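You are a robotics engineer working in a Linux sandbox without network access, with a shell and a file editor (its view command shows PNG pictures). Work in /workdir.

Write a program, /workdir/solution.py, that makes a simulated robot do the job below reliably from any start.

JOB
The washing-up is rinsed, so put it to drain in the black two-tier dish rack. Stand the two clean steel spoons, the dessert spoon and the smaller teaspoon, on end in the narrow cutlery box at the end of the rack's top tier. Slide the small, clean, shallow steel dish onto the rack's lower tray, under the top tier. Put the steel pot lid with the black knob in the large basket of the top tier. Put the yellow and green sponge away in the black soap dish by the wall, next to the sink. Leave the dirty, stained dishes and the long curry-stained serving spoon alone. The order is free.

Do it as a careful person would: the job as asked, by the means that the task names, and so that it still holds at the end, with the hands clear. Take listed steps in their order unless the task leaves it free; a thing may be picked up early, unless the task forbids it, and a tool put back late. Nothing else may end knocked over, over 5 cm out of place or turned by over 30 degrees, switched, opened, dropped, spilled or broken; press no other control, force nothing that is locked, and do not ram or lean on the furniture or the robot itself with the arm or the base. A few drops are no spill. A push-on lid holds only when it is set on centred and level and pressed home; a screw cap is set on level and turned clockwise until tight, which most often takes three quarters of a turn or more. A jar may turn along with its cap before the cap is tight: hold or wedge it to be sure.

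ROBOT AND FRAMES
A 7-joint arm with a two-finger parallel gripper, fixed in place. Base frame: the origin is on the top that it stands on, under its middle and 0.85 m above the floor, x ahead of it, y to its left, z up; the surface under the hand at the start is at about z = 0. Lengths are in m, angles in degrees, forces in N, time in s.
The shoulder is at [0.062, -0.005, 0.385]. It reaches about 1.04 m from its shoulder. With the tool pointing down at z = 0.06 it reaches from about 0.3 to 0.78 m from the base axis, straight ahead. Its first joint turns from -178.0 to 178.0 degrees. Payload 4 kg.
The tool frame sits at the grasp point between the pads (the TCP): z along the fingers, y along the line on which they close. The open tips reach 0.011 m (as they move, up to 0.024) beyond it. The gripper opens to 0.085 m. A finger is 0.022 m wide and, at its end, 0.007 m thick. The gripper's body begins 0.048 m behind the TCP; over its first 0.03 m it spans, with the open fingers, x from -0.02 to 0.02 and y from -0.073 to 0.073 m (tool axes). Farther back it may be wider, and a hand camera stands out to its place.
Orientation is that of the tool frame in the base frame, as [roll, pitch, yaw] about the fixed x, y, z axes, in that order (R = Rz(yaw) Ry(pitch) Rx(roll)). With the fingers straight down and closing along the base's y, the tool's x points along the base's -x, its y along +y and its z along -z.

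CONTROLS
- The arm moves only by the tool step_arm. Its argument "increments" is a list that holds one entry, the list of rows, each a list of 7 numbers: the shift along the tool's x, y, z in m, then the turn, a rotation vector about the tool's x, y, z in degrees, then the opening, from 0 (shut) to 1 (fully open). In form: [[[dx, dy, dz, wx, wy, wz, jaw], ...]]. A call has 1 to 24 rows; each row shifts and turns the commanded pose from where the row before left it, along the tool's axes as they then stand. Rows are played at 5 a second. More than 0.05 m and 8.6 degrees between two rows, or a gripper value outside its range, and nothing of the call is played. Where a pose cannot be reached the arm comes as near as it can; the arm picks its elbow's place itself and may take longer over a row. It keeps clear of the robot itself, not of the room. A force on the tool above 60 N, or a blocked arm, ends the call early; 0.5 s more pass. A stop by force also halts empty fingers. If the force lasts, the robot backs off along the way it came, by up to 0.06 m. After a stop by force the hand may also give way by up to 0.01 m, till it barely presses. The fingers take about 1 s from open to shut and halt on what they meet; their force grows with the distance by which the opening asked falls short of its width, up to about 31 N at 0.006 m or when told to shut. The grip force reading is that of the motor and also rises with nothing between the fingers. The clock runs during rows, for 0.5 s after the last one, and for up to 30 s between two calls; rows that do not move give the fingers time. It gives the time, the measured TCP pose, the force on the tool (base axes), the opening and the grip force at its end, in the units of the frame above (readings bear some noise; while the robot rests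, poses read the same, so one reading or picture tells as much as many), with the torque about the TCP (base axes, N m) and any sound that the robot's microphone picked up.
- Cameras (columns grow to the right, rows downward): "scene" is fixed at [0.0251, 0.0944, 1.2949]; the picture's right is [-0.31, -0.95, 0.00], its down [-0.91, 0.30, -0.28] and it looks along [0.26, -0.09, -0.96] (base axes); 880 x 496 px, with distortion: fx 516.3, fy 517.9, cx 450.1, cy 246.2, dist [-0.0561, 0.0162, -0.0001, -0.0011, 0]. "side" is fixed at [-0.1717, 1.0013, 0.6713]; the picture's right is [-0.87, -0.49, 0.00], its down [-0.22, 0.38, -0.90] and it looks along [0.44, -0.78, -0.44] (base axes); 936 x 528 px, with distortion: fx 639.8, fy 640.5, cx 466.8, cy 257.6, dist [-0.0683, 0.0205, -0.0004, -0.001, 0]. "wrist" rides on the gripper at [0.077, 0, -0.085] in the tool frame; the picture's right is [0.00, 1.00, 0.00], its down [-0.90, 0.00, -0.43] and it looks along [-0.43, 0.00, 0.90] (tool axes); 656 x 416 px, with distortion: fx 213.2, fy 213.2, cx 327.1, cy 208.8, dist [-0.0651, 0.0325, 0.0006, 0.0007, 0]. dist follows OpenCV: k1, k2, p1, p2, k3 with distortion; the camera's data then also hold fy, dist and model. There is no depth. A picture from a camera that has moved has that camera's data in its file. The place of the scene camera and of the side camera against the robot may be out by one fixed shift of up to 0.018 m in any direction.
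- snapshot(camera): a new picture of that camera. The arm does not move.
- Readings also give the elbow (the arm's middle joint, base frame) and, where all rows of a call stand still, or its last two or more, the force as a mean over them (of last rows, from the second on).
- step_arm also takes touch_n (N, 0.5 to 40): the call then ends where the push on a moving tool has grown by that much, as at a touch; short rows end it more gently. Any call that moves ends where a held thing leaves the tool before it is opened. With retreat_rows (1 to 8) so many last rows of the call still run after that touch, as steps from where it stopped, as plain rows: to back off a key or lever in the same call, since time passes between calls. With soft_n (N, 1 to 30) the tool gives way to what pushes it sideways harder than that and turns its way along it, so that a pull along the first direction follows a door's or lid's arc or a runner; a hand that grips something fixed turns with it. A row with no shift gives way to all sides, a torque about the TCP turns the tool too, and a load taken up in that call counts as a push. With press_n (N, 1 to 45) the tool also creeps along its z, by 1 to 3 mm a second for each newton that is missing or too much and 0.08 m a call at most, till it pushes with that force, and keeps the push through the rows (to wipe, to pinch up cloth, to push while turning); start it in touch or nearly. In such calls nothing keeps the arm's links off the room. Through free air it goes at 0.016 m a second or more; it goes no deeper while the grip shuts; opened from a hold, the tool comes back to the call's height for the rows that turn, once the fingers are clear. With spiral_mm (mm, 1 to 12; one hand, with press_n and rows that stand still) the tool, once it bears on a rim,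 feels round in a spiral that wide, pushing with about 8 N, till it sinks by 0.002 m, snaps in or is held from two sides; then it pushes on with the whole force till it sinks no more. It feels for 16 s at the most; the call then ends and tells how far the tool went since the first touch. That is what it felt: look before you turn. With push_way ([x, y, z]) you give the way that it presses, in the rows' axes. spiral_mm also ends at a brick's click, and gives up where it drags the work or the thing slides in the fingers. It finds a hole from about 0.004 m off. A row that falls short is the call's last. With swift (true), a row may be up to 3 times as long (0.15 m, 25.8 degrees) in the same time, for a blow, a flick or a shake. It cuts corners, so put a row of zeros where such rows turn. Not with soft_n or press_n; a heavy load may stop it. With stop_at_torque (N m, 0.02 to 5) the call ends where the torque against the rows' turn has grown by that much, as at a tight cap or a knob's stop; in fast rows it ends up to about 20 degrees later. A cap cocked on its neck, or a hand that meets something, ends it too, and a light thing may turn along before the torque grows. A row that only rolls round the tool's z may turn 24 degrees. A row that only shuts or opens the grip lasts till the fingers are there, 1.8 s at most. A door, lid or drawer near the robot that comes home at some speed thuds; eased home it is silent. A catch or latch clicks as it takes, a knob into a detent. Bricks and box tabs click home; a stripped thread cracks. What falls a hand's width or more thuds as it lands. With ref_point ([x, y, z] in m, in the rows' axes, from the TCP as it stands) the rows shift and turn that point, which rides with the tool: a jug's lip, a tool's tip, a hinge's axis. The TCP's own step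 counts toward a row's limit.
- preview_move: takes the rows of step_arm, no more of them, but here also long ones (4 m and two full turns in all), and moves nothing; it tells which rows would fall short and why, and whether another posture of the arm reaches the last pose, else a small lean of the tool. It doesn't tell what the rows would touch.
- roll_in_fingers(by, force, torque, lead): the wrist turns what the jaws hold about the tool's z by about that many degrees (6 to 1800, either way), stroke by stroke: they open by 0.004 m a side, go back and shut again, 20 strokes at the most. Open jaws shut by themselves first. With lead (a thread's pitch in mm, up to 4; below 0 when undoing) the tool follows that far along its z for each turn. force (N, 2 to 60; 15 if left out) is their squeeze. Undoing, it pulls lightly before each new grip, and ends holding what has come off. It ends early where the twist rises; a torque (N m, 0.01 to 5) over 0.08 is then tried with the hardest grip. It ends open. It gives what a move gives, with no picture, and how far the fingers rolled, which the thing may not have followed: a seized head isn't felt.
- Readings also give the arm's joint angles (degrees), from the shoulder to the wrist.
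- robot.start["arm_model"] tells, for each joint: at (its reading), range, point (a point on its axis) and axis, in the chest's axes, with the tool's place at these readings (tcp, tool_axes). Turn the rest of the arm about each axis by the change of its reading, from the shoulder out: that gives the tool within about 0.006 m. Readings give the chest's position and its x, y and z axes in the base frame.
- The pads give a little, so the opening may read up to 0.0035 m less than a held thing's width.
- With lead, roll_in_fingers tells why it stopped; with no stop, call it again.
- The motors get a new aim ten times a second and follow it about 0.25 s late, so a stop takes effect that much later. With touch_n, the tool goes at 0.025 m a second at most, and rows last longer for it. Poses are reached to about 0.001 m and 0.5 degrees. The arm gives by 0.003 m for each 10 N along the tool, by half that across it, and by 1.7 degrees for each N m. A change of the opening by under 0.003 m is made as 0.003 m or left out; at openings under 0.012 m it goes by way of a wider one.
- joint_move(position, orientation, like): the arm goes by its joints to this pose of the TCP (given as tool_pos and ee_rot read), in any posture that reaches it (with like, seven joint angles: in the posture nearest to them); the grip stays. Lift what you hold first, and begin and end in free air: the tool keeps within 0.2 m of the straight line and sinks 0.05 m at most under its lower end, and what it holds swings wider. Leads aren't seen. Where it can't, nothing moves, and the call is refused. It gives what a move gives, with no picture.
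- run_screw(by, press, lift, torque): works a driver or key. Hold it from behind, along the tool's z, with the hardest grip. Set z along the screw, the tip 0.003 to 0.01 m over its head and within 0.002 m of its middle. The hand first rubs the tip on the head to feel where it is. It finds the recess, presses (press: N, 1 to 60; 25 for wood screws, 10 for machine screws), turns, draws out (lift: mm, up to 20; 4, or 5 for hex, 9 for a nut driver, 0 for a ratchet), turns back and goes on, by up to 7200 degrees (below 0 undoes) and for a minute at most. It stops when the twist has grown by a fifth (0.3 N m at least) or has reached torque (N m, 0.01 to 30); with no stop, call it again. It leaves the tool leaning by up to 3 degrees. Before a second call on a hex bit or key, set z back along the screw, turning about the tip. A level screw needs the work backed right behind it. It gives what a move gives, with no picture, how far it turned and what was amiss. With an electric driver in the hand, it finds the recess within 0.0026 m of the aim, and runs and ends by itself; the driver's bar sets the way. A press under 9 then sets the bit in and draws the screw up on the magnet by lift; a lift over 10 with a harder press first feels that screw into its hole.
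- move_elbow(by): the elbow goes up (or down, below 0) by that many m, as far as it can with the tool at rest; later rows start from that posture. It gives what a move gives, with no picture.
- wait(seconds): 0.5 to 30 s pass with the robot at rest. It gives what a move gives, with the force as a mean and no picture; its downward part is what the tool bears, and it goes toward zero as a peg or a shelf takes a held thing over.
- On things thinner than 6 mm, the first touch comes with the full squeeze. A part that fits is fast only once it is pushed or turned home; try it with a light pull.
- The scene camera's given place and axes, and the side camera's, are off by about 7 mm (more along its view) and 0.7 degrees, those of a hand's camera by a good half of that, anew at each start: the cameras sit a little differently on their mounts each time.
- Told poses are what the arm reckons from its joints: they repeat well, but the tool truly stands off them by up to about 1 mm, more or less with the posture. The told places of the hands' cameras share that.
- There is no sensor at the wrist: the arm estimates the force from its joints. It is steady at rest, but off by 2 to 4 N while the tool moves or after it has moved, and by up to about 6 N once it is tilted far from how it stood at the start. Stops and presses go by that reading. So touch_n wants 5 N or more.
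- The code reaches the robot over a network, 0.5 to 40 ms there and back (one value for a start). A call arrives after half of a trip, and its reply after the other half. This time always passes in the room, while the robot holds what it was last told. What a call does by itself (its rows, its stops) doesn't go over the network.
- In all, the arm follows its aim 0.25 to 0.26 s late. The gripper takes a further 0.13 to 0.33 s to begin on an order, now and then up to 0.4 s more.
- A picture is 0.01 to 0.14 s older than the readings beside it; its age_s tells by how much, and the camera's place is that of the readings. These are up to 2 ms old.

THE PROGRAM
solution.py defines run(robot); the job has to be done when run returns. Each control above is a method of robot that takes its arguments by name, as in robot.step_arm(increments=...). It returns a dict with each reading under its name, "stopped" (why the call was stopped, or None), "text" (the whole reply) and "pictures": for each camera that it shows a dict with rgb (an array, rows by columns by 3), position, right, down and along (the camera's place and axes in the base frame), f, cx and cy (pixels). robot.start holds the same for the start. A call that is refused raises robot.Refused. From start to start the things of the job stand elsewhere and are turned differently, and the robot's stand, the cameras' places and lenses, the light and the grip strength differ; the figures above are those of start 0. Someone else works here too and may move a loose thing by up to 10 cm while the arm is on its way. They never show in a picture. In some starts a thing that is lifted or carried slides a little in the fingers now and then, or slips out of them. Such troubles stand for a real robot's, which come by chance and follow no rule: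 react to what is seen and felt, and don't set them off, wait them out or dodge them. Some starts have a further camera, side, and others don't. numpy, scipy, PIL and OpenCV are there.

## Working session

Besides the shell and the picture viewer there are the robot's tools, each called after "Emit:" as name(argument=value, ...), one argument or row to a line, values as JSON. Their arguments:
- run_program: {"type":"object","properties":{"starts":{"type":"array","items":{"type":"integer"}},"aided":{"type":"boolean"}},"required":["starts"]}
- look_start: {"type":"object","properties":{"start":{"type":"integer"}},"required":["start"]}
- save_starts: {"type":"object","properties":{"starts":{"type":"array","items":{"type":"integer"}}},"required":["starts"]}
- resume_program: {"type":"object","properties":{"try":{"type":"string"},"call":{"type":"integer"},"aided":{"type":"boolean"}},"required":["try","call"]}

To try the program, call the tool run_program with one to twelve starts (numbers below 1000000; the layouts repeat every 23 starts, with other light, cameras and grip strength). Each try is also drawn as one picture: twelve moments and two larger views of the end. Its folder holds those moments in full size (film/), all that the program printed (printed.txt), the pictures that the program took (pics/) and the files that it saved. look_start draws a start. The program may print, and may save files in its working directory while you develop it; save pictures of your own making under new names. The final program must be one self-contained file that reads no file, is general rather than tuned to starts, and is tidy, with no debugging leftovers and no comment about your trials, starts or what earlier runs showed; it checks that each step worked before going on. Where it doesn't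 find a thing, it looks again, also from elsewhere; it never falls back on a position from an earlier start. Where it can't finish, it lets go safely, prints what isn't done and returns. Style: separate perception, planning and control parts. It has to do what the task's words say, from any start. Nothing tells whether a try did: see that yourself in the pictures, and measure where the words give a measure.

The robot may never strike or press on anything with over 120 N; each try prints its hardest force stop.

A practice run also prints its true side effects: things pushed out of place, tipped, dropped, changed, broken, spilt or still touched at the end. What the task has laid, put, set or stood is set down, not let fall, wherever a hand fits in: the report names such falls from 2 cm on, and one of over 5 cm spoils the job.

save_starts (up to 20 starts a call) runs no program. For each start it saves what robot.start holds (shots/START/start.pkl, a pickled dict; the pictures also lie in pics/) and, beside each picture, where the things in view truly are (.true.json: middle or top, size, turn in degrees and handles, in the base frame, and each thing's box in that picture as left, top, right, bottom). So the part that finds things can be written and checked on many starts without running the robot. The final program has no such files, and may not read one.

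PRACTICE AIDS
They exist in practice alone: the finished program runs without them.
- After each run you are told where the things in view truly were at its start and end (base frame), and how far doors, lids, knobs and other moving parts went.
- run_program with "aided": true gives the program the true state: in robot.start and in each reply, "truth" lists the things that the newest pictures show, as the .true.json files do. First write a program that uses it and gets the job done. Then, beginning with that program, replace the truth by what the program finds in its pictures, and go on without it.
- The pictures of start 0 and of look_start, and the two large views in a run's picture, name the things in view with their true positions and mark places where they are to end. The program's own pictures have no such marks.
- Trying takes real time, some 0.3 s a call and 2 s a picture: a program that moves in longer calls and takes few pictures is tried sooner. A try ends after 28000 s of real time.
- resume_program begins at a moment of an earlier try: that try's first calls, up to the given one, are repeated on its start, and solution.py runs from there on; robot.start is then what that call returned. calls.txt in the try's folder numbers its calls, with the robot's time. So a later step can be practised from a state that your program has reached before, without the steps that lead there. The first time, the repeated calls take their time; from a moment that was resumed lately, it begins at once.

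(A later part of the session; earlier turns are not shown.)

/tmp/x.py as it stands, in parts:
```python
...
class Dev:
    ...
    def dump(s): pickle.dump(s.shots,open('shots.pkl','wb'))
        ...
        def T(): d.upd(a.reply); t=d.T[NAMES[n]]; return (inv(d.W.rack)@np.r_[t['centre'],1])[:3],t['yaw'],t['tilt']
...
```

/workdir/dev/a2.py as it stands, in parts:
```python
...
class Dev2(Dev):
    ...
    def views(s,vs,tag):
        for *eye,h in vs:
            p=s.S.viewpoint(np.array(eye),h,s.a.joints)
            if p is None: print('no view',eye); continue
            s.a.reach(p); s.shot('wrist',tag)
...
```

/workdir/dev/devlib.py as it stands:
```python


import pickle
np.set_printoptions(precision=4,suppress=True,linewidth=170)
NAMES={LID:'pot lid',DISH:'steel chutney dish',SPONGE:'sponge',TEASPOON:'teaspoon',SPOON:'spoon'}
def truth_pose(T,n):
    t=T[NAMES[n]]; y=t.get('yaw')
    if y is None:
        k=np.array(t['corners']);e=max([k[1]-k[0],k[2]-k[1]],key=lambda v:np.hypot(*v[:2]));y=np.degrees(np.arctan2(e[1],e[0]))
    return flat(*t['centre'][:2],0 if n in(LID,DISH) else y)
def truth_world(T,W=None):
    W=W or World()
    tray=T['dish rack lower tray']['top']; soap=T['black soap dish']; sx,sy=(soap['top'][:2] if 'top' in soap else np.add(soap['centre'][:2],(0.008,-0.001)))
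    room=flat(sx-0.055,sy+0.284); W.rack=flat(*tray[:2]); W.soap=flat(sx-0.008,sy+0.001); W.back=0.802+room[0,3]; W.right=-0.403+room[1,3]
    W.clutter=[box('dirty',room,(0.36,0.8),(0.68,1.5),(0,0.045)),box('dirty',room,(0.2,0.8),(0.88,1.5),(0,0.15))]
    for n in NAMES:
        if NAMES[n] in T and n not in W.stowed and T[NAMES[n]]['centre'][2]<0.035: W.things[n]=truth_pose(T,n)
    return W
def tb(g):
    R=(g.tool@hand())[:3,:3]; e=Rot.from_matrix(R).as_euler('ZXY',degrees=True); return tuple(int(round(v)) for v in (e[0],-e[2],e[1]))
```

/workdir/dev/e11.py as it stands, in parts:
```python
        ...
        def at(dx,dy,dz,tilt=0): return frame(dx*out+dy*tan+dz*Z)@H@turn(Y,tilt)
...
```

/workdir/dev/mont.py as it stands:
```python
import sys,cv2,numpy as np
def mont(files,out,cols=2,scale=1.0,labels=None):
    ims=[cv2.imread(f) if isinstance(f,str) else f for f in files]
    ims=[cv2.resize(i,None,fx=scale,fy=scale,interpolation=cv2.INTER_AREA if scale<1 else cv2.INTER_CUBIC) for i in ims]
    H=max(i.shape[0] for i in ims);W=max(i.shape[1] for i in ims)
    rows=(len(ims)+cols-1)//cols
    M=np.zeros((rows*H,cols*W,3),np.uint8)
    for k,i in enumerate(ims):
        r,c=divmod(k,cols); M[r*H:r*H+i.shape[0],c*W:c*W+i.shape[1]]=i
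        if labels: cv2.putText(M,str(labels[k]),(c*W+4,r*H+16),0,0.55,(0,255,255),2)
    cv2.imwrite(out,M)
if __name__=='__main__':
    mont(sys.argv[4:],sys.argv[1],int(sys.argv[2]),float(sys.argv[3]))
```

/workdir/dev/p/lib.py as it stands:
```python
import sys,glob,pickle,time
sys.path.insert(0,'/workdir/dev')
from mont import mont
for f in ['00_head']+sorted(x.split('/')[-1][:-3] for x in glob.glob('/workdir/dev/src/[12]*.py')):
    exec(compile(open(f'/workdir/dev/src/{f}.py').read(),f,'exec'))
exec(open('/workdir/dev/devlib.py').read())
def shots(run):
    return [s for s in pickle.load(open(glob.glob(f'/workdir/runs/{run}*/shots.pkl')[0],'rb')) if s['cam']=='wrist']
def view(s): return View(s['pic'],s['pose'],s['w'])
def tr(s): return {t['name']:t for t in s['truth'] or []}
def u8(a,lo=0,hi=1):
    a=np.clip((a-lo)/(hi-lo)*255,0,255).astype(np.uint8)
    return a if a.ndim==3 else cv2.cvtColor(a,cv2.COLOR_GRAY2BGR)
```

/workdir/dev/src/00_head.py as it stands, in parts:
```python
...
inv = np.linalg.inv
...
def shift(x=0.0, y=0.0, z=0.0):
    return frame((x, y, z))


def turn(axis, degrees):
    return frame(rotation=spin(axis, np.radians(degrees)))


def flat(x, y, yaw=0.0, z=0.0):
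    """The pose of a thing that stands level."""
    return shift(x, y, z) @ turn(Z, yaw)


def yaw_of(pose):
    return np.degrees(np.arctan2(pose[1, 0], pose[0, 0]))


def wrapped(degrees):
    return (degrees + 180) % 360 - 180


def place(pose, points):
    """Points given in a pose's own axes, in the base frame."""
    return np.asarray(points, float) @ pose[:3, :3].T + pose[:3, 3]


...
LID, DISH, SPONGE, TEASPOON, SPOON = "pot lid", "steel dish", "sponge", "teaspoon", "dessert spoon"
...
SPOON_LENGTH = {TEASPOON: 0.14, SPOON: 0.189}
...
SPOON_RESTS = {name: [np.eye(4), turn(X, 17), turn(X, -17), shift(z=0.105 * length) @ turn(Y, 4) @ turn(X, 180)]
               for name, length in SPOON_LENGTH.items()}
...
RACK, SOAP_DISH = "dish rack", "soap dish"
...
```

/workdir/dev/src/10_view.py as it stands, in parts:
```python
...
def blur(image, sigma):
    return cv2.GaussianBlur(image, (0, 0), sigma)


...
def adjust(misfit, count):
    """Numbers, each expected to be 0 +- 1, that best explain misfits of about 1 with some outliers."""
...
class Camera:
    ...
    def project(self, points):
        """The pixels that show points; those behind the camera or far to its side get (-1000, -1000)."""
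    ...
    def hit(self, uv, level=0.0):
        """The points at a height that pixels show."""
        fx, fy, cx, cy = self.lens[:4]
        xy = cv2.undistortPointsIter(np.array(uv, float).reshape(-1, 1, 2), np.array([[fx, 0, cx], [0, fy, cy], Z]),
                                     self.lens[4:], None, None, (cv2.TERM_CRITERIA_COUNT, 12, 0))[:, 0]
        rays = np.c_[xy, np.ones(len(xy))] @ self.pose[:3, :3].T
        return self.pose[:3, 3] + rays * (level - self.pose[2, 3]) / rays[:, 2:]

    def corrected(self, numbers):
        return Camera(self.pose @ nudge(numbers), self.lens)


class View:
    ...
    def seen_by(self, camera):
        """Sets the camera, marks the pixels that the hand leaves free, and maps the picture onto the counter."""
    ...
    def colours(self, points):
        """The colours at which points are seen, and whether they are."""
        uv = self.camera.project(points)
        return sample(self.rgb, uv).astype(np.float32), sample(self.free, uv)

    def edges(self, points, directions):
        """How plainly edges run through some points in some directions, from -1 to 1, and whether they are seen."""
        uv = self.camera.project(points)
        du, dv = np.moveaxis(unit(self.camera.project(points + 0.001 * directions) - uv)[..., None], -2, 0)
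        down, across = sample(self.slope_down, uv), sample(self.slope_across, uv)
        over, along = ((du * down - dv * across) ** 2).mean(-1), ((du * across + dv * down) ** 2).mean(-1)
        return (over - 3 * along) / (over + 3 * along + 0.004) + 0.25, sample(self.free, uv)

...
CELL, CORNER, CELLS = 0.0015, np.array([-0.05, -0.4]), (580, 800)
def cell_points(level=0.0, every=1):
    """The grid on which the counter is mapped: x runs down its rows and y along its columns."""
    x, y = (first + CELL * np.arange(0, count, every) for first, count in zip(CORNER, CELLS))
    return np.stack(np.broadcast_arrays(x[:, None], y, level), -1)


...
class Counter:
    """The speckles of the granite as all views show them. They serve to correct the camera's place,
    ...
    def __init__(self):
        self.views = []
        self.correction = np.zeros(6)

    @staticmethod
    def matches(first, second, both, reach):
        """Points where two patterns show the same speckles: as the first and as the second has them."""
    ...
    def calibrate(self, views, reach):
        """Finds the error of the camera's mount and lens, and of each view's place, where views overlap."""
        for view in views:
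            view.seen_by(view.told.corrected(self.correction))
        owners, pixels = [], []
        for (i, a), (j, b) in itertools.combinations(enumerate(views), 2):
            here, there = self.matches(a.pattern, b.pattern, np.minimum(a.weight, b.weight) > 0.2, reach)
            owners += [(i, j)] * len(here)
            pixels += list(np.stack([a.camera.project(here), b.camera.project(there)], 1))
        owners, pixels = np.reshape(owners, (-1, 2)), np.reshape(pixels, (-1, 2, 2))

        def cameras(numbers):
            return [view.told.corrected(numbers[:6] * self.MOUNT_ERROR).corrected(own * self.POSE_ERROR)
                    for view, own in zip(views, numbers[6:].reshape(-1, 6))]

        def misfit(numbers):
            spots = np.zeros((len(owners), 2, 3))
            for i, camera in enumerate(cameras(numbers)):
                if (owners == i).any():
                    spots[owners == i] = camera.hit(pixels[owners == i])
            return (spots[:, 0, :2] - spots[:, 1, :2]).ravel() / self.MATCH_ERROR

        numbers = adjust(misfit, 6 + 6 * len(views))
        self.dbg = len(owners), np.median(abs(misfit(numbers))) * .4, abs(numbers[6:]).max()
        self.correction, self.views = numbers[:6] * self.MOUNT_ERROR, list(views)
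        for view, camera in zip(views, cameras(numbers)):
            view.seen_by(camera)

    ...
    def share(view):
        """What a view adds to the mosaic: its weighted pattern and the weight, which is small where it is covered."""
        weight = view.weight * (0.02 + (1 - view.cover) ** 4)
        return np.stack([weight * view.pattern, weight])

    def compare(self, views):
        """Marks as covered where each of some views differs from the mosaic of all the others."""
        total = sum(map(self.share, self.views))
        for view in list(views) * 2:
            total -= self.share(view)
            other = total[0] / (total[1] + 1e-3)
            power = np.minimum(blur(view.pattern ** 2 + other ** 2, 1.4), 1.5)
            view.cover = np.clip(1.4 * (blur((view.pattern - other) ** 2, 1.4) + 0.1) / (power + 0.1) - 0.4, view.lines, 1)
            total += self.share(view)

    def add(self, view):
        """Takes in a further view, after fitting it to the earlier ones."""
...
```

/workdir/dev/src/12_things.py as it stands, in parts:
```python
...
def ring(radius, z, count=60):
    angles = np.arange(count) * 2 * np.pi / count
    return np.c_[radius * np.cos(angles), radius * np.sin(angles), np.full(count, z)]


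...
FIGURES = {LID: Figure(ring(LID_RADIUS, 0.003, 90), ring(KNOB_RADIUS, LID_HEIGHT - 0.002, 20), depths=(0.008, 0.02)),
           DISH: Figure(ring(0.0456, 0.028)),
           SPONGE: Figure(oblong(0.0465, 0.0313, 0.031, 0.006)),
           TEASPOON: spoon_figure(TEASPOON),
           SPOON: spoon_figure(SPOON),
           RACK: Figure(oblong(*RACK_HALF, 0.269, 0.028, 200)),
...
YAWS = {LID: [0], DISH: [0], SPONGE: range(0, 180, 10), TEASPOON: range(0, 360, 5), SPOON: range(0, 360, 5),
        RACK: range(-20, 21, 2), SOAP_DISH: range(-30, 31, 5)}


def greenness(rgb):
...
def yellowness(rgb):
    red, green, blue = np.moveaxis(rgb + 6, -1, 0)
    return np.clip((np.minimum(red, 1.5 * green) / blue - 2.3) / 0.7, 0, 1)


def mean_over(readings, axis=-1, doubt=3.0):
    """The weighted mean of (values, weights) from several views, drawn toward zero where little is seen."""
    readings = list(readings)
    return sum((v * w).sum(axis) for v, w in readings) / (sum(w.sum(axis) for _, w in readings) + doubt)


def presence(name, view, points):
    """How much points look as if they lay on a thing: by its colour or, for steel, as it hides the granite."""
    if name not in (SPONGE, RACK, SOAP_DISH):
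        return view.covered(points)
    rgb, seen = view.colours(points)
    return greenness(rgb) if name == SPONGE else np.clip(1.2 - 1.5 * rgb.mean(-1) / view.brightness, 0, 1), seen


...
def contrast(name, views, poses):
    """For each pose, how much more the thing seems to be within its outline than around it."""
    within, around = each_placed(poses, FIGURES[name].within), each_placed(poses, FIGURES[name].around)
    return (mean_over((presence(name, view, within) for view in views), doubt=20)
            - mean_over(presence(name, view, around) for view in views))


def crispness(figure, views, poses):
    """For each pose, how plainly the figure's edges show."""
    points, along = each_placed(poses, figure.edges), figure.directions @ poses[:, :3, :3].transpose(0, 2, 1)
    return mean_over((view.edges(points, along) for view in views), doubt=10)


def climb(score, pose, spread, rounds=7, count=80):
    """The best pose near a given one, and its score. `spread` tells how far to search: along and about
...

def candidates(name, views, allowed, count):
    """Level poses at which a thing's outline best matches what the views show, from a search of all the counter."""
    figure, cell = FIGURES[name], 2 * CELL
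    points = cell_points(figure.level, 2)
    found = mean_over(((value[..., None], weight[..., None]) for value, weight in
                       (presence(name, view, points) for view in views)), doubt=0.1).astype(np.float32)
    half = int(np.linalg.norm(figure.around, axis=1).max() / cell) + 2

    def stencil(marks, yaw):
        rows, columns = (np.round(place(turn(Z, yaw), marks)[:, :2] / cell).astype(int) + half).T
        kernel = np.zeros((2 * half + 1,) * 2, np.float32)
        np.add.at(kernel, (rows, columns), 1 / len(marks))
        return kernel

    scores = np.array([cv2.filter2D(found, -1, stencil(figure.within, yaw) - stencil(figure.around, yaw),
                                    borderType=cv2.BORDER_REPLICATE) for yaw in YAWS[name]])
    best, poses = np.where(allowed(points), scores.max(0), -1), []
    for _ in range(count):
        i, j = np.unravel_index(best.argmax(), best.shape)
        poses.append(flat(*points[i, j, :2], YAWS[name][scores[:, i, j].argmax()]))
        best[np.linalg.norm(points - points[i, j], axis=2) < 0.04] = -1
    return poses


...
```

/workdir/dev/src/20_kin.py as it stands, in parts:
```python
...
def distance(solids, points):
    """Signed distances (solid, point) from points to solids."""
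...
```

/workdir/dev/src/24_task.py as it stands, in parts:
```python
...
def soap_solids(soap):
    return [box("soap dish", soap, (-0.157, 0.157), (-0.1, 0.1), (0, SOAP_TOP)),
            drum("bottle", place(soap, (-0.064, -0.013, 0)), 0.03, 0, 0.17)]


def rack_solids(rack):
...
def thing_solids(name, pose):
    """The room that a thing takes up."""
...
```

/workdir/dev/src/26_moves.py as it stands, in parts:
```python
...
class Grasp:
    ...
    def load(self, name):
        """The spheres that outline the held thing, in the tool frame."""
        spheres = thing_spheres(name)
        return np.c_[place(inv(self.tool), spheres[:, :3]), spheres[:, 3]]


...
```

View /tmp/m.png

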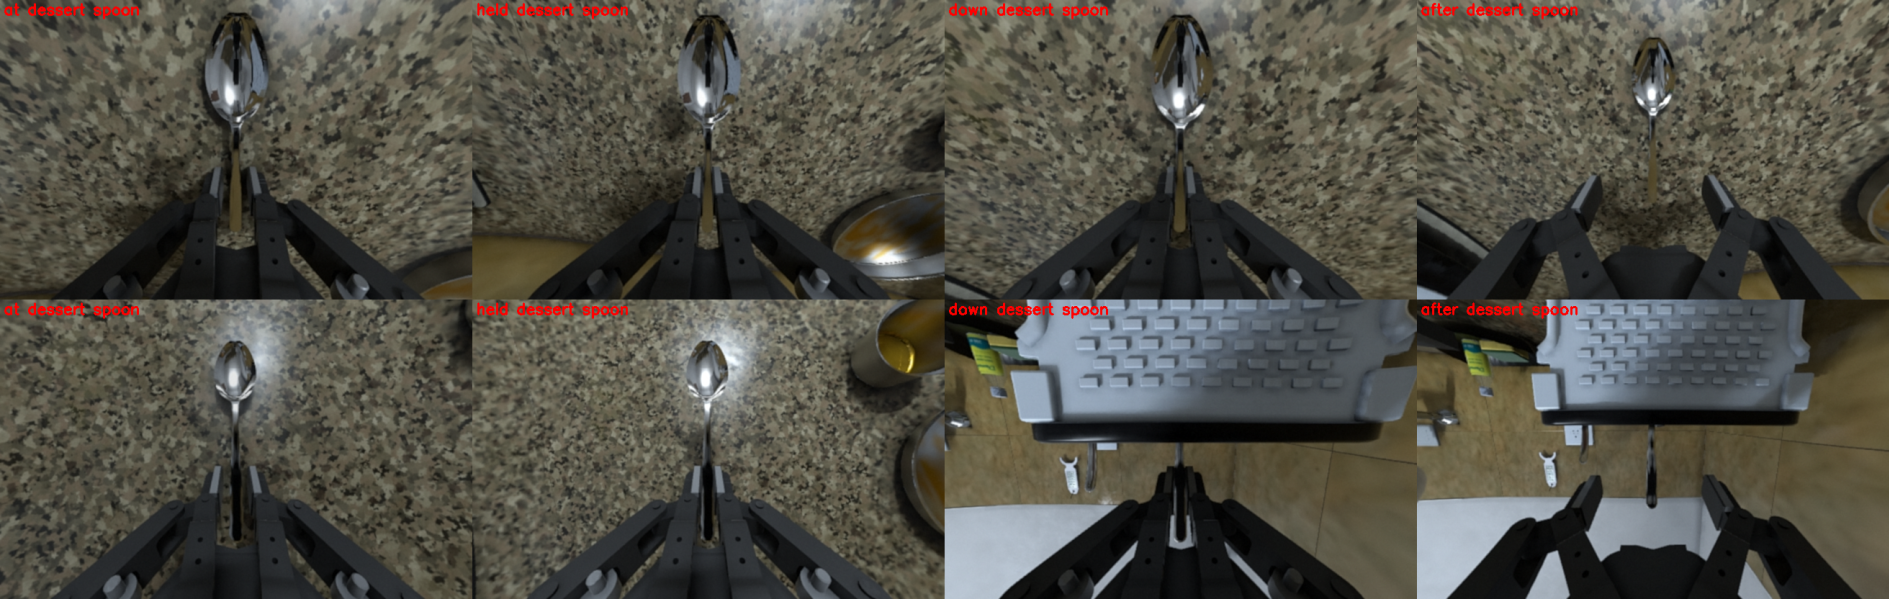

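View /workdir/start0/pics/000_scene.png

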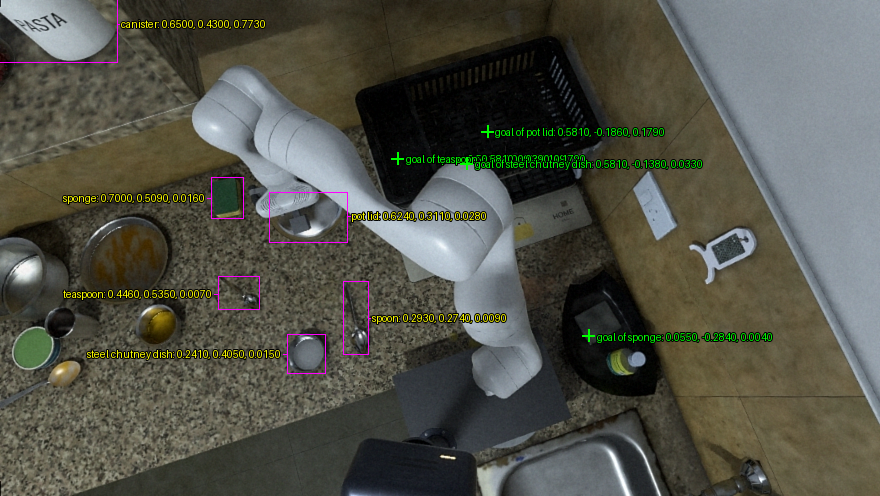

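```bash
cd /workdir; export OMP_NUM_THREADS=1 OPENBLAS_NUM_THREADS=1; python3 - <<'E'
p='dev/src/10_view.py'; s=open(p).read()
s=s.replace("""        self.views = []
        self.correction = np.zeros(6)
""","""        self.correction = np.zeros(6)
        self.mosaic = np.zeros((2, *CELLS), np.float32)
""")
s=s.replace("""        self.dbg = len(owners), np.median(abs(misfit(numbers))) * .4, abs(numbers[6:]).max()
        self.correction, self.views = numbers[:6] * self.MOUNT_ERROR, list(views)
""","""        self.correction = numbers[:6] * self.MOUNT_ERROR
""")
a=s.index("    def compare(self, views):")
s=s[:a]+'''    def take_in(self, views):
        """Adds views to the mosaic, and marks each as covered where it differs from all the others."""
        self.mosaic += sum(map(self.share, views))
        for view in views * 2:
            self.mosaic -= self.share(view)
            other = self.mosaic[0] / (self.mosaic[1] + 1e-3)
            power = np.minimum(blur(view.pattern ** 2 + other ** 2, 1.4), 1.5)
            differs = (blur((view.pattern - other) ** 2, 1.4) + 0.1) / (power + 0.1)
            view.cover = np.clip(1.4 * differs - 0.4, view.lines, 1)
            self.mosaic += self.share(view)

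    def register(self, view):
        """Finds the true place of a further view's camera by fitting the view to the mosaic."""
        camera = view.told.corrected(self.correction)
        view.seen_by(camera)
        pattern, weight = self.mosaic
        here, there = self.matches(view.pattern, pattern / (weight + 1e-3), np.minimum(view.weight, weight) > 0.1, 4)
        if len(here) > 8:
            uv = camera.project(here)
            numbers = adjust(lambda n: (camera.corrected(n * self.POSE_ERROR).hit(uv) - there)[:, :2].ravel()
                             / self.MATCH_ERROR, 6)
            view.seen_by(camera.corrected(numbers * self.POSE_ERROR))
        return view
'''
open(p,'w').write(s)

p='dev/src/12_things.py'; s=open(p).read()
a=s.index("def candidates(")
s=s[:a]+'''def presence_map(name, views, level):
    """How much each second cell of the grid looks as if a thing were there, at a height."""
    readings = (presence(name, view, cell_points(level, 2)[:, :, None]) for view in views)
    return mean_over(readings, doubt=0.1).astype(np.float32)


def disc(radius):
    return cv2.getStructuringElement(cv2.MORPH_ELLIPSE, (2 * int(radius / (2 * CELL)) + 1,) * 2)


def candidates(name, views, allowed, count):
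    """Level poses at which a thing's outline best matches what the views show, from a search of all the counter."""
    figure, cell = FIGURES[name], 2 * CELL
    points, found = cell_points(figure.level, 2), presence_map(name, views, figure.level)
    if name in SPOON_LENGTH:
        found = cv2.morphologyEx(found, cv2.MORPH_TOPHAT, disc(0.028))
    half = int(np.linalg.norm(figure.around, axis=1).max() / cell) + 2

    def stencil(marks, yaw):
        rows, columns = (np.round(place(turn(Z, yaw), marks)[:, :2] / cell).astype(int) + half).T
        kernel = np.zeros((2 * half + 1,) * 2, np.float32)
        np.add.at(kernel, (rows, columns), 1 / len(marks))
        return kernel

    scores = np.array([cv2.filter2D(found, -1, stencil(figure.within, yaw) - stencil(figure.around, yaw),
                                    borderType=cv2.BORDER_REPLICATE) for yaw in YAWS[name]])
    best, poses = np.where(allowed(points), scores.max(0), -1), []
    for _ in range(count):
        i, j = np.unravel_index(best.argmax(), best.shape)
        poses.append(flat(*points[i, j, :2], YAWS[name][scores[:, i, j].argmax()]))
        best[np.linalg.norm(points - points[i, j], axis=2) < 0.04] = -1
    return poses


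def likeness(name, views, poses):
    """For each pose, how well the thing fits the views there: from 0.7 on, it is there."""
    return 0.5 * contrast(name, views, poses) + crispness(FIGURES[name], views, poses)


def settle(name, views, pose):
    """Fits a thing that lies level to the views. Returns its pose and its likeness."""
    yaw = {LID: 0, DISH: 0, RACK: 0.4}.get(name, 1)
    pose, _ = climb(lambda poses: contrast(name, views, poses), pose, (0.005, 0.005, 0, 0, 0, 4 * yaw), 4, 48)
    return climb(lambda poses: likeness(name, views, poses), pose, (0.003, 0.0025, 0, 0, 0, 1.5 * yaw), 6, 60)


def settle_spoon(name, views, pose):
    """Fits a spoon to the views in each way that it can lie, and returns the best pose and its likeness."""
    fits = [climb(lambda poses: likeness(name, views, poses), pose @ rest, (0.003, 0.0025, 0, 0, 0, 1.5), 6, 60)
            for rest in SPOON_RESTS[name]]
    return fits[np.argmax([score - doubt for (_, score), doubt in zip(fits, (0, 0.03, 0.03, 0.02))])]


def stained(views, pose):
    """Whether there is curry in the middle of a dish."""
    middle = place(pose, np.vstack([ring(radius, 0.01, 12) for radius in (0.008, 0.016, 0.024)]))
    return mean_over((yellowness(rgb), seen) for rgb, seen in (view.colours(middle) for view in views)) > 0.3


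def sightings(name, views, allowed):
    """The poses at which the views show a thing, with their likeness, the best first."""
    fits = [settle(name, views, pose) for pose in candidates(name, views, allowed, 4)]
    if name in SPOON_LENGTH:
        fits = [settle_spoon(name, views, pose) for pose, score in fits if score > 0.4]
    fits = [fit for fit in fits if fit[1] > 0.62 and not (name == DISH and stained(views, fit[0]))]
    return sorted(fits, key=lambda fit: -fit[1])


def find(name, views, allowed):
    """The pose of a thing, or None if the views do not show it. What looks more like the other spoon is that one."""
    found = sightings(name, views, allowed)
    for other in SPOON_LENGTH.keys() - {name} if name in SPOON_LENGTH else ():
        for rival, better in sightings(other, views, allowed):
            found = [(pose, score) for pose, score in found
                     if score > better or np.any(np.abs((inv(rival) @ pose)[:2, 3]) > (0.06, 0.015))]
    return found[0][0] if found else None


def wall_foot(views, across, positions, stretch):
    """Where the counter meets a wall: the position along an axis (0 or 1) at which an edge best shows."""
    along = np.eye(3)[1 - across]
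    points = np.multiply.outer(positions, np.eye(3)[across])[:, None] + np.multiply.outer(stretch, along)
    strength = mean_over((view.edges(points, along) for view in views), doubt=30)
    return positions[strength.argmax()] if strength.max() > 0.45 else None


def blobs(views, allowed):
    """Circles (x, y, radius) that fill whatever of some size hides the counter where `allowed` holds."""
    points = cell_points(0.03, 2)
    hidden = ((blur(presence_map(LID, views, 0.03), 1.5) > 0.6) & allowed(points)).astype(np.uint8)
    depth = 2 * CELL * cv2.distanceTransform(hidden, cv2.DIST_L2, 5)
    circles = []
    while depth.max() > 0.022:
        i, j = np.unravel_index(depth.argmax(), depth.shape)
        circles.append((*points[i, j, :2], depth[i, j]))
        depth[np.linalg.norm(points - points[i, j], axis=2) + depth < depth[i, j] + 0.02] = 0
    return circles
'''
open(p,'w').write(s)
E
cat > dev/p/b.py <<'E'
exec(open('/workdir/dev/p/lib.py').read())
for k in map(int,sys.argv[1:]):
    S=shots(f'023_start{k}'); V=[view(s) for s in S[:12]]; C=Counter(); t0=time.time()
    C.calibrate(V,12); C.calibrate(V,4); C.take_in(V); T={}
    for s in S[:12]: T.update(tr(s))
    W=truth_world(T); print(k,round(time.time()-t0,1),'s',C.correction)
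    allowed=lambda p:(p[...,0]>.09)&(p[...,0]<W.back-.01)&(distance(rack_solids(W.rack)[:2]+soap_solids(W.soap),p*[1,1,0]).min(0).reshape(p.shape[:-1])>.01)
    for n in NAMES:
        t0=time.time(); f=sightings(n,V,allowed); p=find(n,V,allowed); t=W.things[n]
        print('  ',n,[(round(s,2),*(q[:2,3]).round(2).tolist()) for q,s in f],'err',None if p is None else ((p-t)[:2,3]*1000).round(1),None if p is None else (round(wrapped(yaw_of(p)-yaw_of(t)),1),p[2,:3].round(2)),round(time.time()-t0,1),'s')
    mid=lambda c:place(flat(*c),np.vstack([ring(r,0.01,12) for r in (.008,.016,.024)]))
    print('   stain',[round(float(mean_over((yellowness(rgb),seen) for rgb,seen in (v.colours(mid(c)) for v in V))),2) for c in (W.things[DISH][:2,3],(.418+W.back-.802,.735+W.right+.403))])
    B=blobs(V,lambda p:(p[...,0]>.12)&(p[...,0]<W.back-.02)&(p[...,1]>.2)); print('   blobs',[tuple(np.round(b,3).tolist()) for b in B])
    if k==4: cv2.imwrite('/tmp/m.png',cv2.resize(u8(presence_map(LID,V,.03)),None,fx=2,fy=2))
E
(python3 dev/p/b.py 1 2 3 > /tmp/a.txt 2>&1 & python3 dev/p/b.py 4 5 6  > /tmp/b.txt 2>&1; wait); sed 's/np.float..//g' /tmp/a.txt /tmp/b.txt
```

```text
1 4.9 s [-0.0027 -0.0002 -0.0007 -0.0035  0.0033 -0.0047]
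   pot lid [((1.16), 0.48, 0.24)] err [1.2 0. ] ((0.0), array([0., 0., 1.])) 1.5 s
   steel dish [((0.9), 0.11, 0.42)] err [1.3 0.6] ((0.0), array([0., 0., 1.])) 1.0 s
   sponge [((1.35), 0.53, 0.52), ((1.33), 0.53, 0.52), ((0.67), 0.51, 0.52)] err [ 1.7 -0.7] ((-0.2), array([0., 0., 1.])) 1.6 s
   teaspoon [((1.0), 0.39, 0.43), ((0.69), 0.37, 0.41), ((0.64), 0.2, 0.31)] err [ 0.6 -0.7] ((-0.5), array([0., 0., 1.])) 10.9 s
   dessert spoon [((1.01), 0.2, 0.29)] err [0.5 0.7] ((0.1), array([0., 0., 1.])) 11.0 s
   stain [0.0, 0.64]
   blobs [(0.505, 0.26, 0.06), (0.379, 0.686, 0.051), (0.433, 0.248, 0.048), (0.472, 0.248, 0.048), (0.523, 0.518, 0.036), (0.487, 0.302, 0.035), (0.547, 0.518, 0.034), (0.544, 0.233, 0.033), (0.427, 0.29, 0.028), (0.688, 0.734, 0.028)]
2 4.7 s [ 0.0001  0.0059 -0.0083 -0.0043  0.0012 -0.0053]
   pot lid [((1.0), 0.68, 0.3), ((0.7), 0.62, 0.79)] err [-0.8 -0.6] ((0.0), array([0., 0., 1.])) 1.5 s
   steel dish [((1.0), 0.28, 0.5)] err [ 0.6 -1. ] ((0.0), array([0., 0., 1.])) 1.0 s
   sponge [((1.26), 0.71, 0.61), ((1.16), 0.71, 0.61), ((0.64), 0.74, 0.6)] err [ 0.3 -1.3] ((-0.4), array([0., 0., 1.])) 1.6 s
   teaspoon [((0.92), 0.44, 0.54), ((0.66), 0.29, 0.31)] err [-0.1 -0.4] ((0.4), array([0., 0., 1.])) 7.8 s
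   dessert spoon [((0.94), 0.26, 0.31)] err [-0.2 -0.1] ((0.7), array([0., 0., 1.])) 8.6 s
   stain [0.0, 0.57]
   blobs [(0.643, 0.287, 0.068), (0.685, 0.287, 0.065), (0.715, 0.302, 0.064), (0.625, 0.32, 0.052), (0.415, 0.734, 0.049), (0.286, 0.494, 0.046), (0.712, 0.344, 0.043), (0.715, 0.599, 0.038), (0.694, 0.605, 0.036), (0.634, 0.359, 0.032), (0.685, 0.371, 0.025)]
3 4.9 s [-0.0024  0.0011  0.0032 -0.0037  0.0035  0.0045]
   pot lid [((1.12), 0.56, 0.32), ((0.74), 0.63, 0.79)] err [-0.8  1.3] ((0.0), array([0., 0., 1.])) 1.5 s
   steel dish [((0.98), 0.22, 0.5)] err [-0.5  0.1] ((0.0), array([0., 0., 1.])) 1.0 s
   sponge [((1.38), 0.56, 0.57), ((1.26), 0.56, 0.57), ((0.69), 0.54, 0.57)] err [-0.3  1.2] ((-0.3), array([0., 0., 1.])) 1.6 s
   teaspoon [((0.99), 0.4, 0.58), ((0.68), 0.34, 0.25)] err [-1.3  1.2] ((0.7), array([0., 0., 1.])) 9.2 s
   dessert spoon [((0.94), 0.34, 0.26), ((0.63), 0.4, 0.58)] err [-0.7  0.7] ((0.2), array([0., 0., 1.])) 9.1 s
   stain [0.0, 0.68]
   blobs [(0.55, 0.329, 0.093), (0.433, 0.734, 0.048), (0.226, 0.494, 0.044), (0.553, 0.566, 0.037), (0.58, 0.563, 0.03), (0.394, 0.743, 0.028)]
4 5.2 s [-0.0012 -0.0004 -0.0126 -0.0021  0.0084  0.0032]
   pot lid [((0.93), 0.65, 0.25), ((0.71), 0.63, 0.79)] err [0.7 1.2] ((0.0), array([0., 0., 1.])) 1.5 s
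   steel dish [((1.02), 0.21, 0.36)] err [-0.   0.4] ((0.0), array([0., 0., 1.])) 1.1 s
   sponge [((1.31), 0.64, 0.58), ((1.29), 0.64, 0.58), ((1.13), 0.64, 0.57), ((0.67), 0.62, 0.57)] err [-0.5  1.1] ((-0.4), array([0., 0., 1.])) 1.6 s
   teaspoon [((0.96), 0.49, 0.56)] err [-0.4  0.4] ((-0.4), array([0., 0., 1.])) 9.9 s
   dessert spoon [((0.86), 0.52, 0.42)] err [0.4 1. ] ((0.1), array([0., 0., 1.])) 8.7 s
   stain [0.0, 0.59]
   blobs [(0.637, 0.272, 0.071), (0.661, 0.272, 0.071), (0.61, 0.266, 0.065), (0.427, 0.734, 0.049), (0.217, 0.362, 0.046), (0.7, 0.245, 0.044), (0.655, 0.572, 0.035), (0.628, 0.566, 0.034), (0.394, 0.749, 0.033)]
5 4.8 s [0.0004 0.0013 0.0041 0.0025 0.0047 0.001 ]
   pot lid [((1.04), 0.58, 0.25), ((0.72), 0.63, 0.79)] err [0.3 0.6] ((0.0), array([0., 0., 1.])) 1.5 s
   steel dish [((1.0), 0.3, 0.51)] err [0.5 0.2] ((0.0), array([0., 0., 1.])) 1.0 s
   sponge [((1.3), 0.45, 0.6), ((0.99), 0.45, 0.6), ((0.63), 0.45, 0.57)] err [-0.3  0.3] ((0.1), array([0., 0., 1.])) 1.6 s
   teaspoon [((1.0), 0.51, 0.47)] err [-0.3  0.3] ((-0.5), array([0., 0., 1.])) 6.1 s
   dessert spoon [((0.86), 0.42, 0.25)] err [0.4 0.7] ((0.6), array([0., 0., 1.])) 6.8 s
   stain [0.0, 0.66]
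   blobs [(0.58, 0.275, 0.075), (0.556, 0.272, 0.072), (0.604, 0.272, 0.071), (0.43, 0.734, 0.048), (0.301, 0.509, 0.046), (0.454, 0.599, 0.036)]
6 4.7 s [-0.0005  0.0033 -0.0159  0.0012 -0.0017  0.0021]
   pot lid [((1.09), 0.6, 0.22)] err [1.8 0.4] ((0.0), array([0., 0., 1.])) 1.5 s
   steel dish [((1.06), 0.3, 0.32)] err [ 1.6 -0.1] ((0.0), array([0., 0., 1.])) 1.1 s
   sponge [((1.24), 0.7, 0.54), ((1.23), 0.7, 0.54), ((1.12), 0.7, 0.54)] err [0.7 0.3] ((-0.6), array([0., 0., 1.])) 1.6 s
   teaspoon [((0.87), 0.45, 0.43)] err [1.5 0.1] ((0.2), array([0., 0., 1.])) 9.2 s
   dessert spoon [((0.91), 0.3, 0.2)] err [1.9 1. ] ((0.2), array([0., 0., 1.])) 9.4 s
   stain [0.0, 0.62]
   blobs [(0.577, 0.257, 0.057), (0.598, 0.257, 0.057), (0.622, 0.254, 0.054), (0.421, 0.686, 0.053), (0.301, 0.323, 0.046), (0.652, 0.242, 0.042), (0.544, 0.242, 0.041), (0.709, 0.536, 0.036), (0.688, 0.542, 0.035), (0.721, 0.71, 0.031)]
```

View /tmp/m.png

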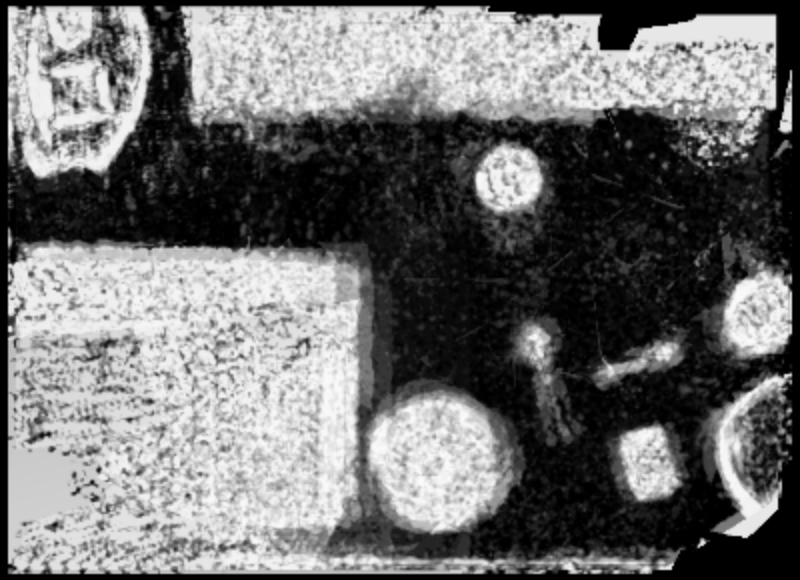

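```bash
cd /workdir; export OMP_NUM_THREADS=1 OPENBLAS_NUM_THREADS=1; python3 - <<'E'
p='dev/src/12_things.py'; s=open(p).read()
s=s.replace('''    fits = [fit for fit in fits if fit[1] > 0.62 and not (name == DISH and stained(views, fit[0]))]''','''    fits = [fit for fit in fits if fit[1] > LEAST_LIKENESS[name] and not (name in (LID, DISH) and stained(views, fit[0]))]''')
s=s.replace('''how well the thing fits the views there: from 0.7 on, it is there."""''','''how well the thing fits the views there."""''')
s=s.replace('''SOAP_DISH: range(-30, 31, 5)}
''','''SOAP_DISH: range(-30, 31, 5)}
LEAST_LIKENESS = {LID: 0.78, DISH: 0.68, SPONGE: 0.85, TEASPOON: 0.65, SPOON: 0.65, RACK: 1.05, SOAP_DISH: 0.65}
''')
a=s.index("    hidden = ((blur(presence_map(LID"); b=s.index("    depth = 2 * CELL")
s=s[:a]+'''    hidden = ((blur(presence_map(LID, views, 0.03), 1) > 0.6) & allowed(points)).astype(np.uint8)
    hidden = cv2.morphologyEx(hidden, cv2.MORPH_OPEN, disc(0.006))
    for outline in cv2.findContours(hidden, cv2.RETR_EXTERNAL, cv2.CHAIN_APPROX_SIMPLE)[0]:
        cv2.fillConvexPoly(hidden, cv2.convexHull(outline), 1)
'''+s[b:]
open(p,'w').write(s)
E
cat > dev/p/l.py <<'E'
exec(open('/workdir/dev/p/lib.py').read())
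for k in map(int,sys.argv[1:]):
    S=shots(f'023_start{k}'); V=[view(s) for s in S[:12]]; C=Counter(); C.calibrate(V,12); C.calibrate(V,4); C.take_in(V); T={}
    for s in S[:12]: T.update(tr(s))
    W=truth_world(T); pickle.dump((C.correction,C.mosaic,W.rack),open(f'/tmp/C{k}.pkl','wb'))
    any_=lambda p:np.ones(p.shape[:-1],bool)
    print(k,'rack',[(round(float(s),2),*((q-W.rack)[:2,3]*1000).round().tolist()) for q,s in sightings(RACK,V,any_)],'soap',[(round(float(s),2),*((q-W.soap)[:2,3]*1000).round().tolist()) for q,s in sightings(SOAP_DISH,V,any_)],'lid',[round(float(s),2) for q,s in sightings(LID,V,any_)])
    known=[x for n,p in W.things.items() for x in thing_solids(n,p)]
    B=blobs(V,lambda p:(p[...,0]>.12)&(p[...,0]<W.back-.02)&(p[...,1]>.2)&(distance(known,p*[1,1,0]).min(0).reshape(p.shape[:-1])>.025)); print('   blobs',[tuple(np.round(b,3).tolist()) for b in B])
E
(python3 dev/p/l.py 1 2 3 > /tmp/a.txt 2>&1 & python3 dev/p/l.py 4 5 6  > /tmp/b.txt 2>&1; wait); cat /tmp/a.txt /tmp/b.txt
cat > dev/p/m.py <<'E'
exec(open('/workdir/dev/p/lib.py').read())
for k in range(1,7):
    S=shots(f'023_start{k}'); C=Counter(); C.correction,C.mosaic,rack=pickle.load(open(f'/tmp/C{k}.pkl','rb'))
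    for i,s in enumerate(S):
        kind,_,n=s['tag'].partition(' ')
        if n not in SPOON_LENGTH or NAMES[n] not in tr(s): continue
        t=tr(s)[NAMES[n]]
        if kind=='at':
            P=truth_pose(tr(s),n); rel=inv(s['pose'])@P; rel[1,3]=0; tilt0=t.get('tilt')
        if kind in('held','above'):
            v=view(s); v.seen_by(v.told.corrected(C.correction)); nom=s['pose']@rel
            c0=crispness(FIGURES[n],[v],nom[None])[0]
            piv=shift(*place(inv(rel),[0,0,.02]))
            p,c=climb(lambda ps:crispness(FIGURES[n],[v],ps@inv(piv)),nom@piv,(.003,.0005,.0007,2,3,1),7,80); p=p@inv(piv); d=inv(nom)@p
            ctr=np.array([0,0,.05*SPOON_LENGTH[n]])
            print(k,n[:3],kind,'tilt0',tilt0,f'c0 {c0:.2f} c {c:.2f}','fit',((place(d,ctr)-ctr)*1000).round(1),Rot.from_matrix(d[:3,:3]).as_rotvec(degrees=True).round(1),'true',((place(inv(nom),t['centre'])-ctr)*1000).round(1),t.get('tilt'))
E
python3 dev/p/m.py
```

```text
1 rack [(1.4, -0.0, -1.0)] soap [(1.06, -1.0, 2.0)] lid [1.16]
   blobs [(0.574, 0.698, 0.075), (0.598, 0.701, 0.072), (0.625, 0.707, 0.065), (0.544, 0.71, 0.063), (0.376, 0.689, 0.054), (0.658, 0.719, 0.051), (0.508, 0.737, 0.039), (0.706, 0.722, 0.023)]
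2 rack [(1.4, -0.0, -1.0)] soap [(0.8, -5.0, -1.0)] lid [1.0]
   blobs [(0.415, 0.734, 0.051), (0.601, 0.719, 0.05), (0.625, 0.719, 0.048), (0.649, 0.722, 0.045), (0.574, 0.728, 0.042), (0.673, 0.725, 0.042), (0.706, 0.719, 0.031), (0.541, 0.743, 0.026)]
3 rack [(1.43, -0.0, 0.0)] soap [(0.69, -9.0, -2.0)] lid [1.12]
   blobs [(0.433, 0.734, 0.05), (0.607, 0.722, 0.047), (0.631, 0.719, 0.045), (0.655, 0.719, 0.041), (0.58, 0.737, 0.038), (0.682, 0.719, 0.037), (0.55, 0.758, 0.022)]
4 rack [(1.43, -0.0, 0.0)] soap [(0.97, -3.0, 0.0)] lid [0.93]
   blobs [(0.427, 0.734, 0.051), (0.601, 0.722, 0.048), (0.622, 0.719, 0.048), (0.643, 0.722, 0.048), (0.667, 0.722, 0.045), (0.691, 0.725, 0.042), (0.397, 0.746, 0.039), (0.571, 0.734, 0.037), (0.724, 0.713, 0.027)]
5 rack [(1.45, 1.0, 0.0)] soap [(0.75, -4.0, -3.0)] lid [1.04]
   blobs [(0.433, 0.734, 0.051), (0.604, 0.716, 0.04), (0.628, 0.713, 0.038), (0.4, 0.743, 0.037), (0.652, 0.71, 0.034), (0.577, 0.728, 0.033), (0.682, 0.713, 0.026)]
6 rack [(1.41, 1.0, -0.0)] soap [(1.1, -1.0, 1.0)] lid [1.09]
   blobs [(0.625, 0.686, 0.063), (0.646, 0.692, 0.062), (0.598, 0.686, 0.058), (0.67, 0.701, 0.057), (0.418, 0.686, 0.055), (0.697, 0.713, 0.051), (0.559, 0.698, 0.038)]
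1 tea held tilt0 0 c0 0.50 c 0.64 fit [-0.   0.4  0.6] [-1.  -1.2 -1.1] true [-0.1  0.6  0.3] 2
1 tea above tilt0 0 c0 0.28 c 0.51 fit [-0.  -0.9  0.2] [-2.5  0.7 -1. ] true [ 0.1 -0.3 -0.1] 104
1 des held tilt0 0 c0 0.38 c 0.59 fit [0.3 1.  0.8] [0.7 0.1 0.3] true [ 0.5 -0.5 -0.9] 0
1 des above tilt0 0 c0 0.41 c 0.64 fit [ 1.  -0.4  0.6] [-2.  -0.4  0. ] true [ 1.   0.7 -0.7] 104
2 tea held tilt0 0 c0 0.02 c 0.11 fit [ 2.1 -0.2  0.8] [ 0.3 -2.  -1.5] true [ -1.8   1.2 -65.7] 1
2 tea above tilt0 0 c0 0.03 c 0.15 fit [ 5.1 -0.6  0.1] [ 1.3 -1.  -1.4] true [-179.1   70.9  -57.8] 1
2 tea held tilt0 1 c0 0.51 c 0.72 fit [ 1.2 -0.7 -0.1] [-1.3 -1.5 -0.2] true [-0.2 -0.2  0.1] 1
2 tea above tilt0 1 c0 0.45 c 0.66 fit [-0.9 -0.5  0.4] [-1.8 -2.7  0.2] true [-0.1 -0.5 -0.6] 1
2 tea held tilt0 0 c0 0.56 c 0.64 fit [ 0.5  0.2 -0.5] [-2.   0.7  0.1] true [-0.8  0.2  0. ] 0
2 tea held tilt0 176 c0 0.56 c 0.70 fit [ 1.8 -0.4 -0.5] [-1.1  2.4 -0.1] true [ 0.4 -0.3  1.5] 176
2 tea above tilt0 176 c0 0.52 c 0.73 fit [ 0.6 -0.8  0.5] [ 0.1 -3.1 -0.1] true [0.6 0.6 0.6] 176
2 tea held tilt0 176 c0 0.47 c 0.79 fit [-0.5  1.1 -3.5] [0.6 4.2 0.4] true [-0.4  0.3  1.3] 176
2 tea above tilt0 176 c0 0.21 c 0.60 fit [-2.3  0.9 -3.2] [1.3 4.3 0.2] true [0.  0.1 1.5] 73
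2 des held tilt0 0 c0 0.43 c 0.55 fit [-0.8  0.9  0.7] [-0.5 -0.9 -0.7] true [ 0.2 -0.3 -0.6] 0
2 des above tilt0 0 c0 0.51 c 0.63 fit [ 1.   0.6 -0.5] [-1.1  0.7 -0.6] true [-0.1 -0.1 -0.7] 104
3 des held tilt0 17 c0 0.34 c 0.45 fit [3.3 0.7 0.2] [-1.5  0.1  0.7] true [ 0.9  0.6 -1.3] 18
3 des above tilt0 17 c0 0.29 c 0.49 fit [ 2.8 -0.2 -0.3] [ 0.7 -0.1  1.4] true [ 1.2  0.7 -0.8] 17
3 des held tilt0 17 c0 0.22 c 0.26 fit [1.5 0.2 0.2] [-1.   0.5  1.6] true [ 0.3  1.1 -0.7] 18
3 des held tilt0 177 c0 0.32 c 0.64 fit [ 3.1  0.4 -3.8] [-2.6  6.2  0.3] true [0.5 0.6 0.8] 177
3 des above tilt0 177 c0 0.32 c 0.58 fit [ 0.2  0.5 -2.8] [0.5 4.8 0.3] true [ 0.5  1.6 -0.7] 75
4 tea held tilt0 0 c0 0.29 c 0.57 fit [ 1.4  1.1 -1.1] [1.  1.1 0.1] true [ 0.3  1.  -0.2] 0
4 tea above tilt0 0 c0 0.36 c 0.63 fit [0.3 1.2 0.6] [-0.6 -0.8 -0.1] true [-0.3  0.6 -0.5] 104
4 des held tilt0 0 c0 0.25 c 0.48 fit [ 0.3 -0.7 -0.1] [ 1.4  0.6 -0.4] true [-0.7  0.3 -1. ] 1
4 des above tilt0 0 c0 0.41 c 0.64 fit [-0.3 -0.7  0.2] [-0.8  0.7 -0.2] true [-1.  -0.1 -1.1] 0
4 des held tilt0 0 c0 0.66 c 0.71 fit [1.5 0.1 0.1] [-0.1  0.8 -0.3] true [-0.   0.7 -0.5] 0
4 des above tilt0 0 c0 0.47 c 0.62 fit [0.2 0.8 0.1] [-2.4  0.6  0.3] true [-0.1 -0.4 -1.2] 104
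5 tea held tilt0 0 c0 0.47 c 0.60 fit [ 0.6  0.3 -0.4] [-1.9  0.2  0.7] true [-0.2  0.3  0.3] 0
5 des held tilt0 0 c0 0.47 c 0.61 fit [ 3.3  0.6 -0.6] [-2.1  1.4  0.4] true [-0.2  0.7 -0.8] 0
5 des held tilt0 0 c0 0.50 c 0.58 fit [ 1.  -0.3 -0. ] [ 0.4 -0.4 -0.3] true [ 0.2 -0.9 -0.4] 1
5 des above tilt0 0 c0 0.61 c 0.68 fit [ 0.7 -0.2 -0.3] [0.  1.4 0.2] true [-0.3 -0.1 -2. ] 104
6 tea held tilt0 0 c0 0.55 c 0.69 fit [-0.6 -0.5 -0.7] [-1.9  1.1  0.1] true [-0.6  0.6 -0. ] 0
6 tea above tilt0 0 c0 0.43 c 0.56 fit [-0.3 -0.7  0.1] [-2.2  0.1  0. ] true [-0.5  0.6  0.4] 104
6 des held tilt0 0 c0 0.50 c 0.61 fit [-1.9  0.5  1.5] [-0.9 -7.1 -0.1] true [ 0.6 -0.4 -0.6] 1
6 des above tilt0 0 c0 0.49 c 0.69 fit [-2.6  1.   2. ] [ -1.7 -10.7  -0. ] true [-0.1  0.3 -0.8] 0
6 des held tilt0 0 c0 0.53 c 0.64 fit [0.2 0.2 0.6] [ 0.6 -0.9 -0.4] true [-0.3 -0.3 -0.6] 1
6 des above tilt0 0 c0 0.53 c 0.64 fit [ 0.4 -0.3  0. ] [-3.3  0.2 -0.1] true [ 0.1  0.2 -0.5] 104
```

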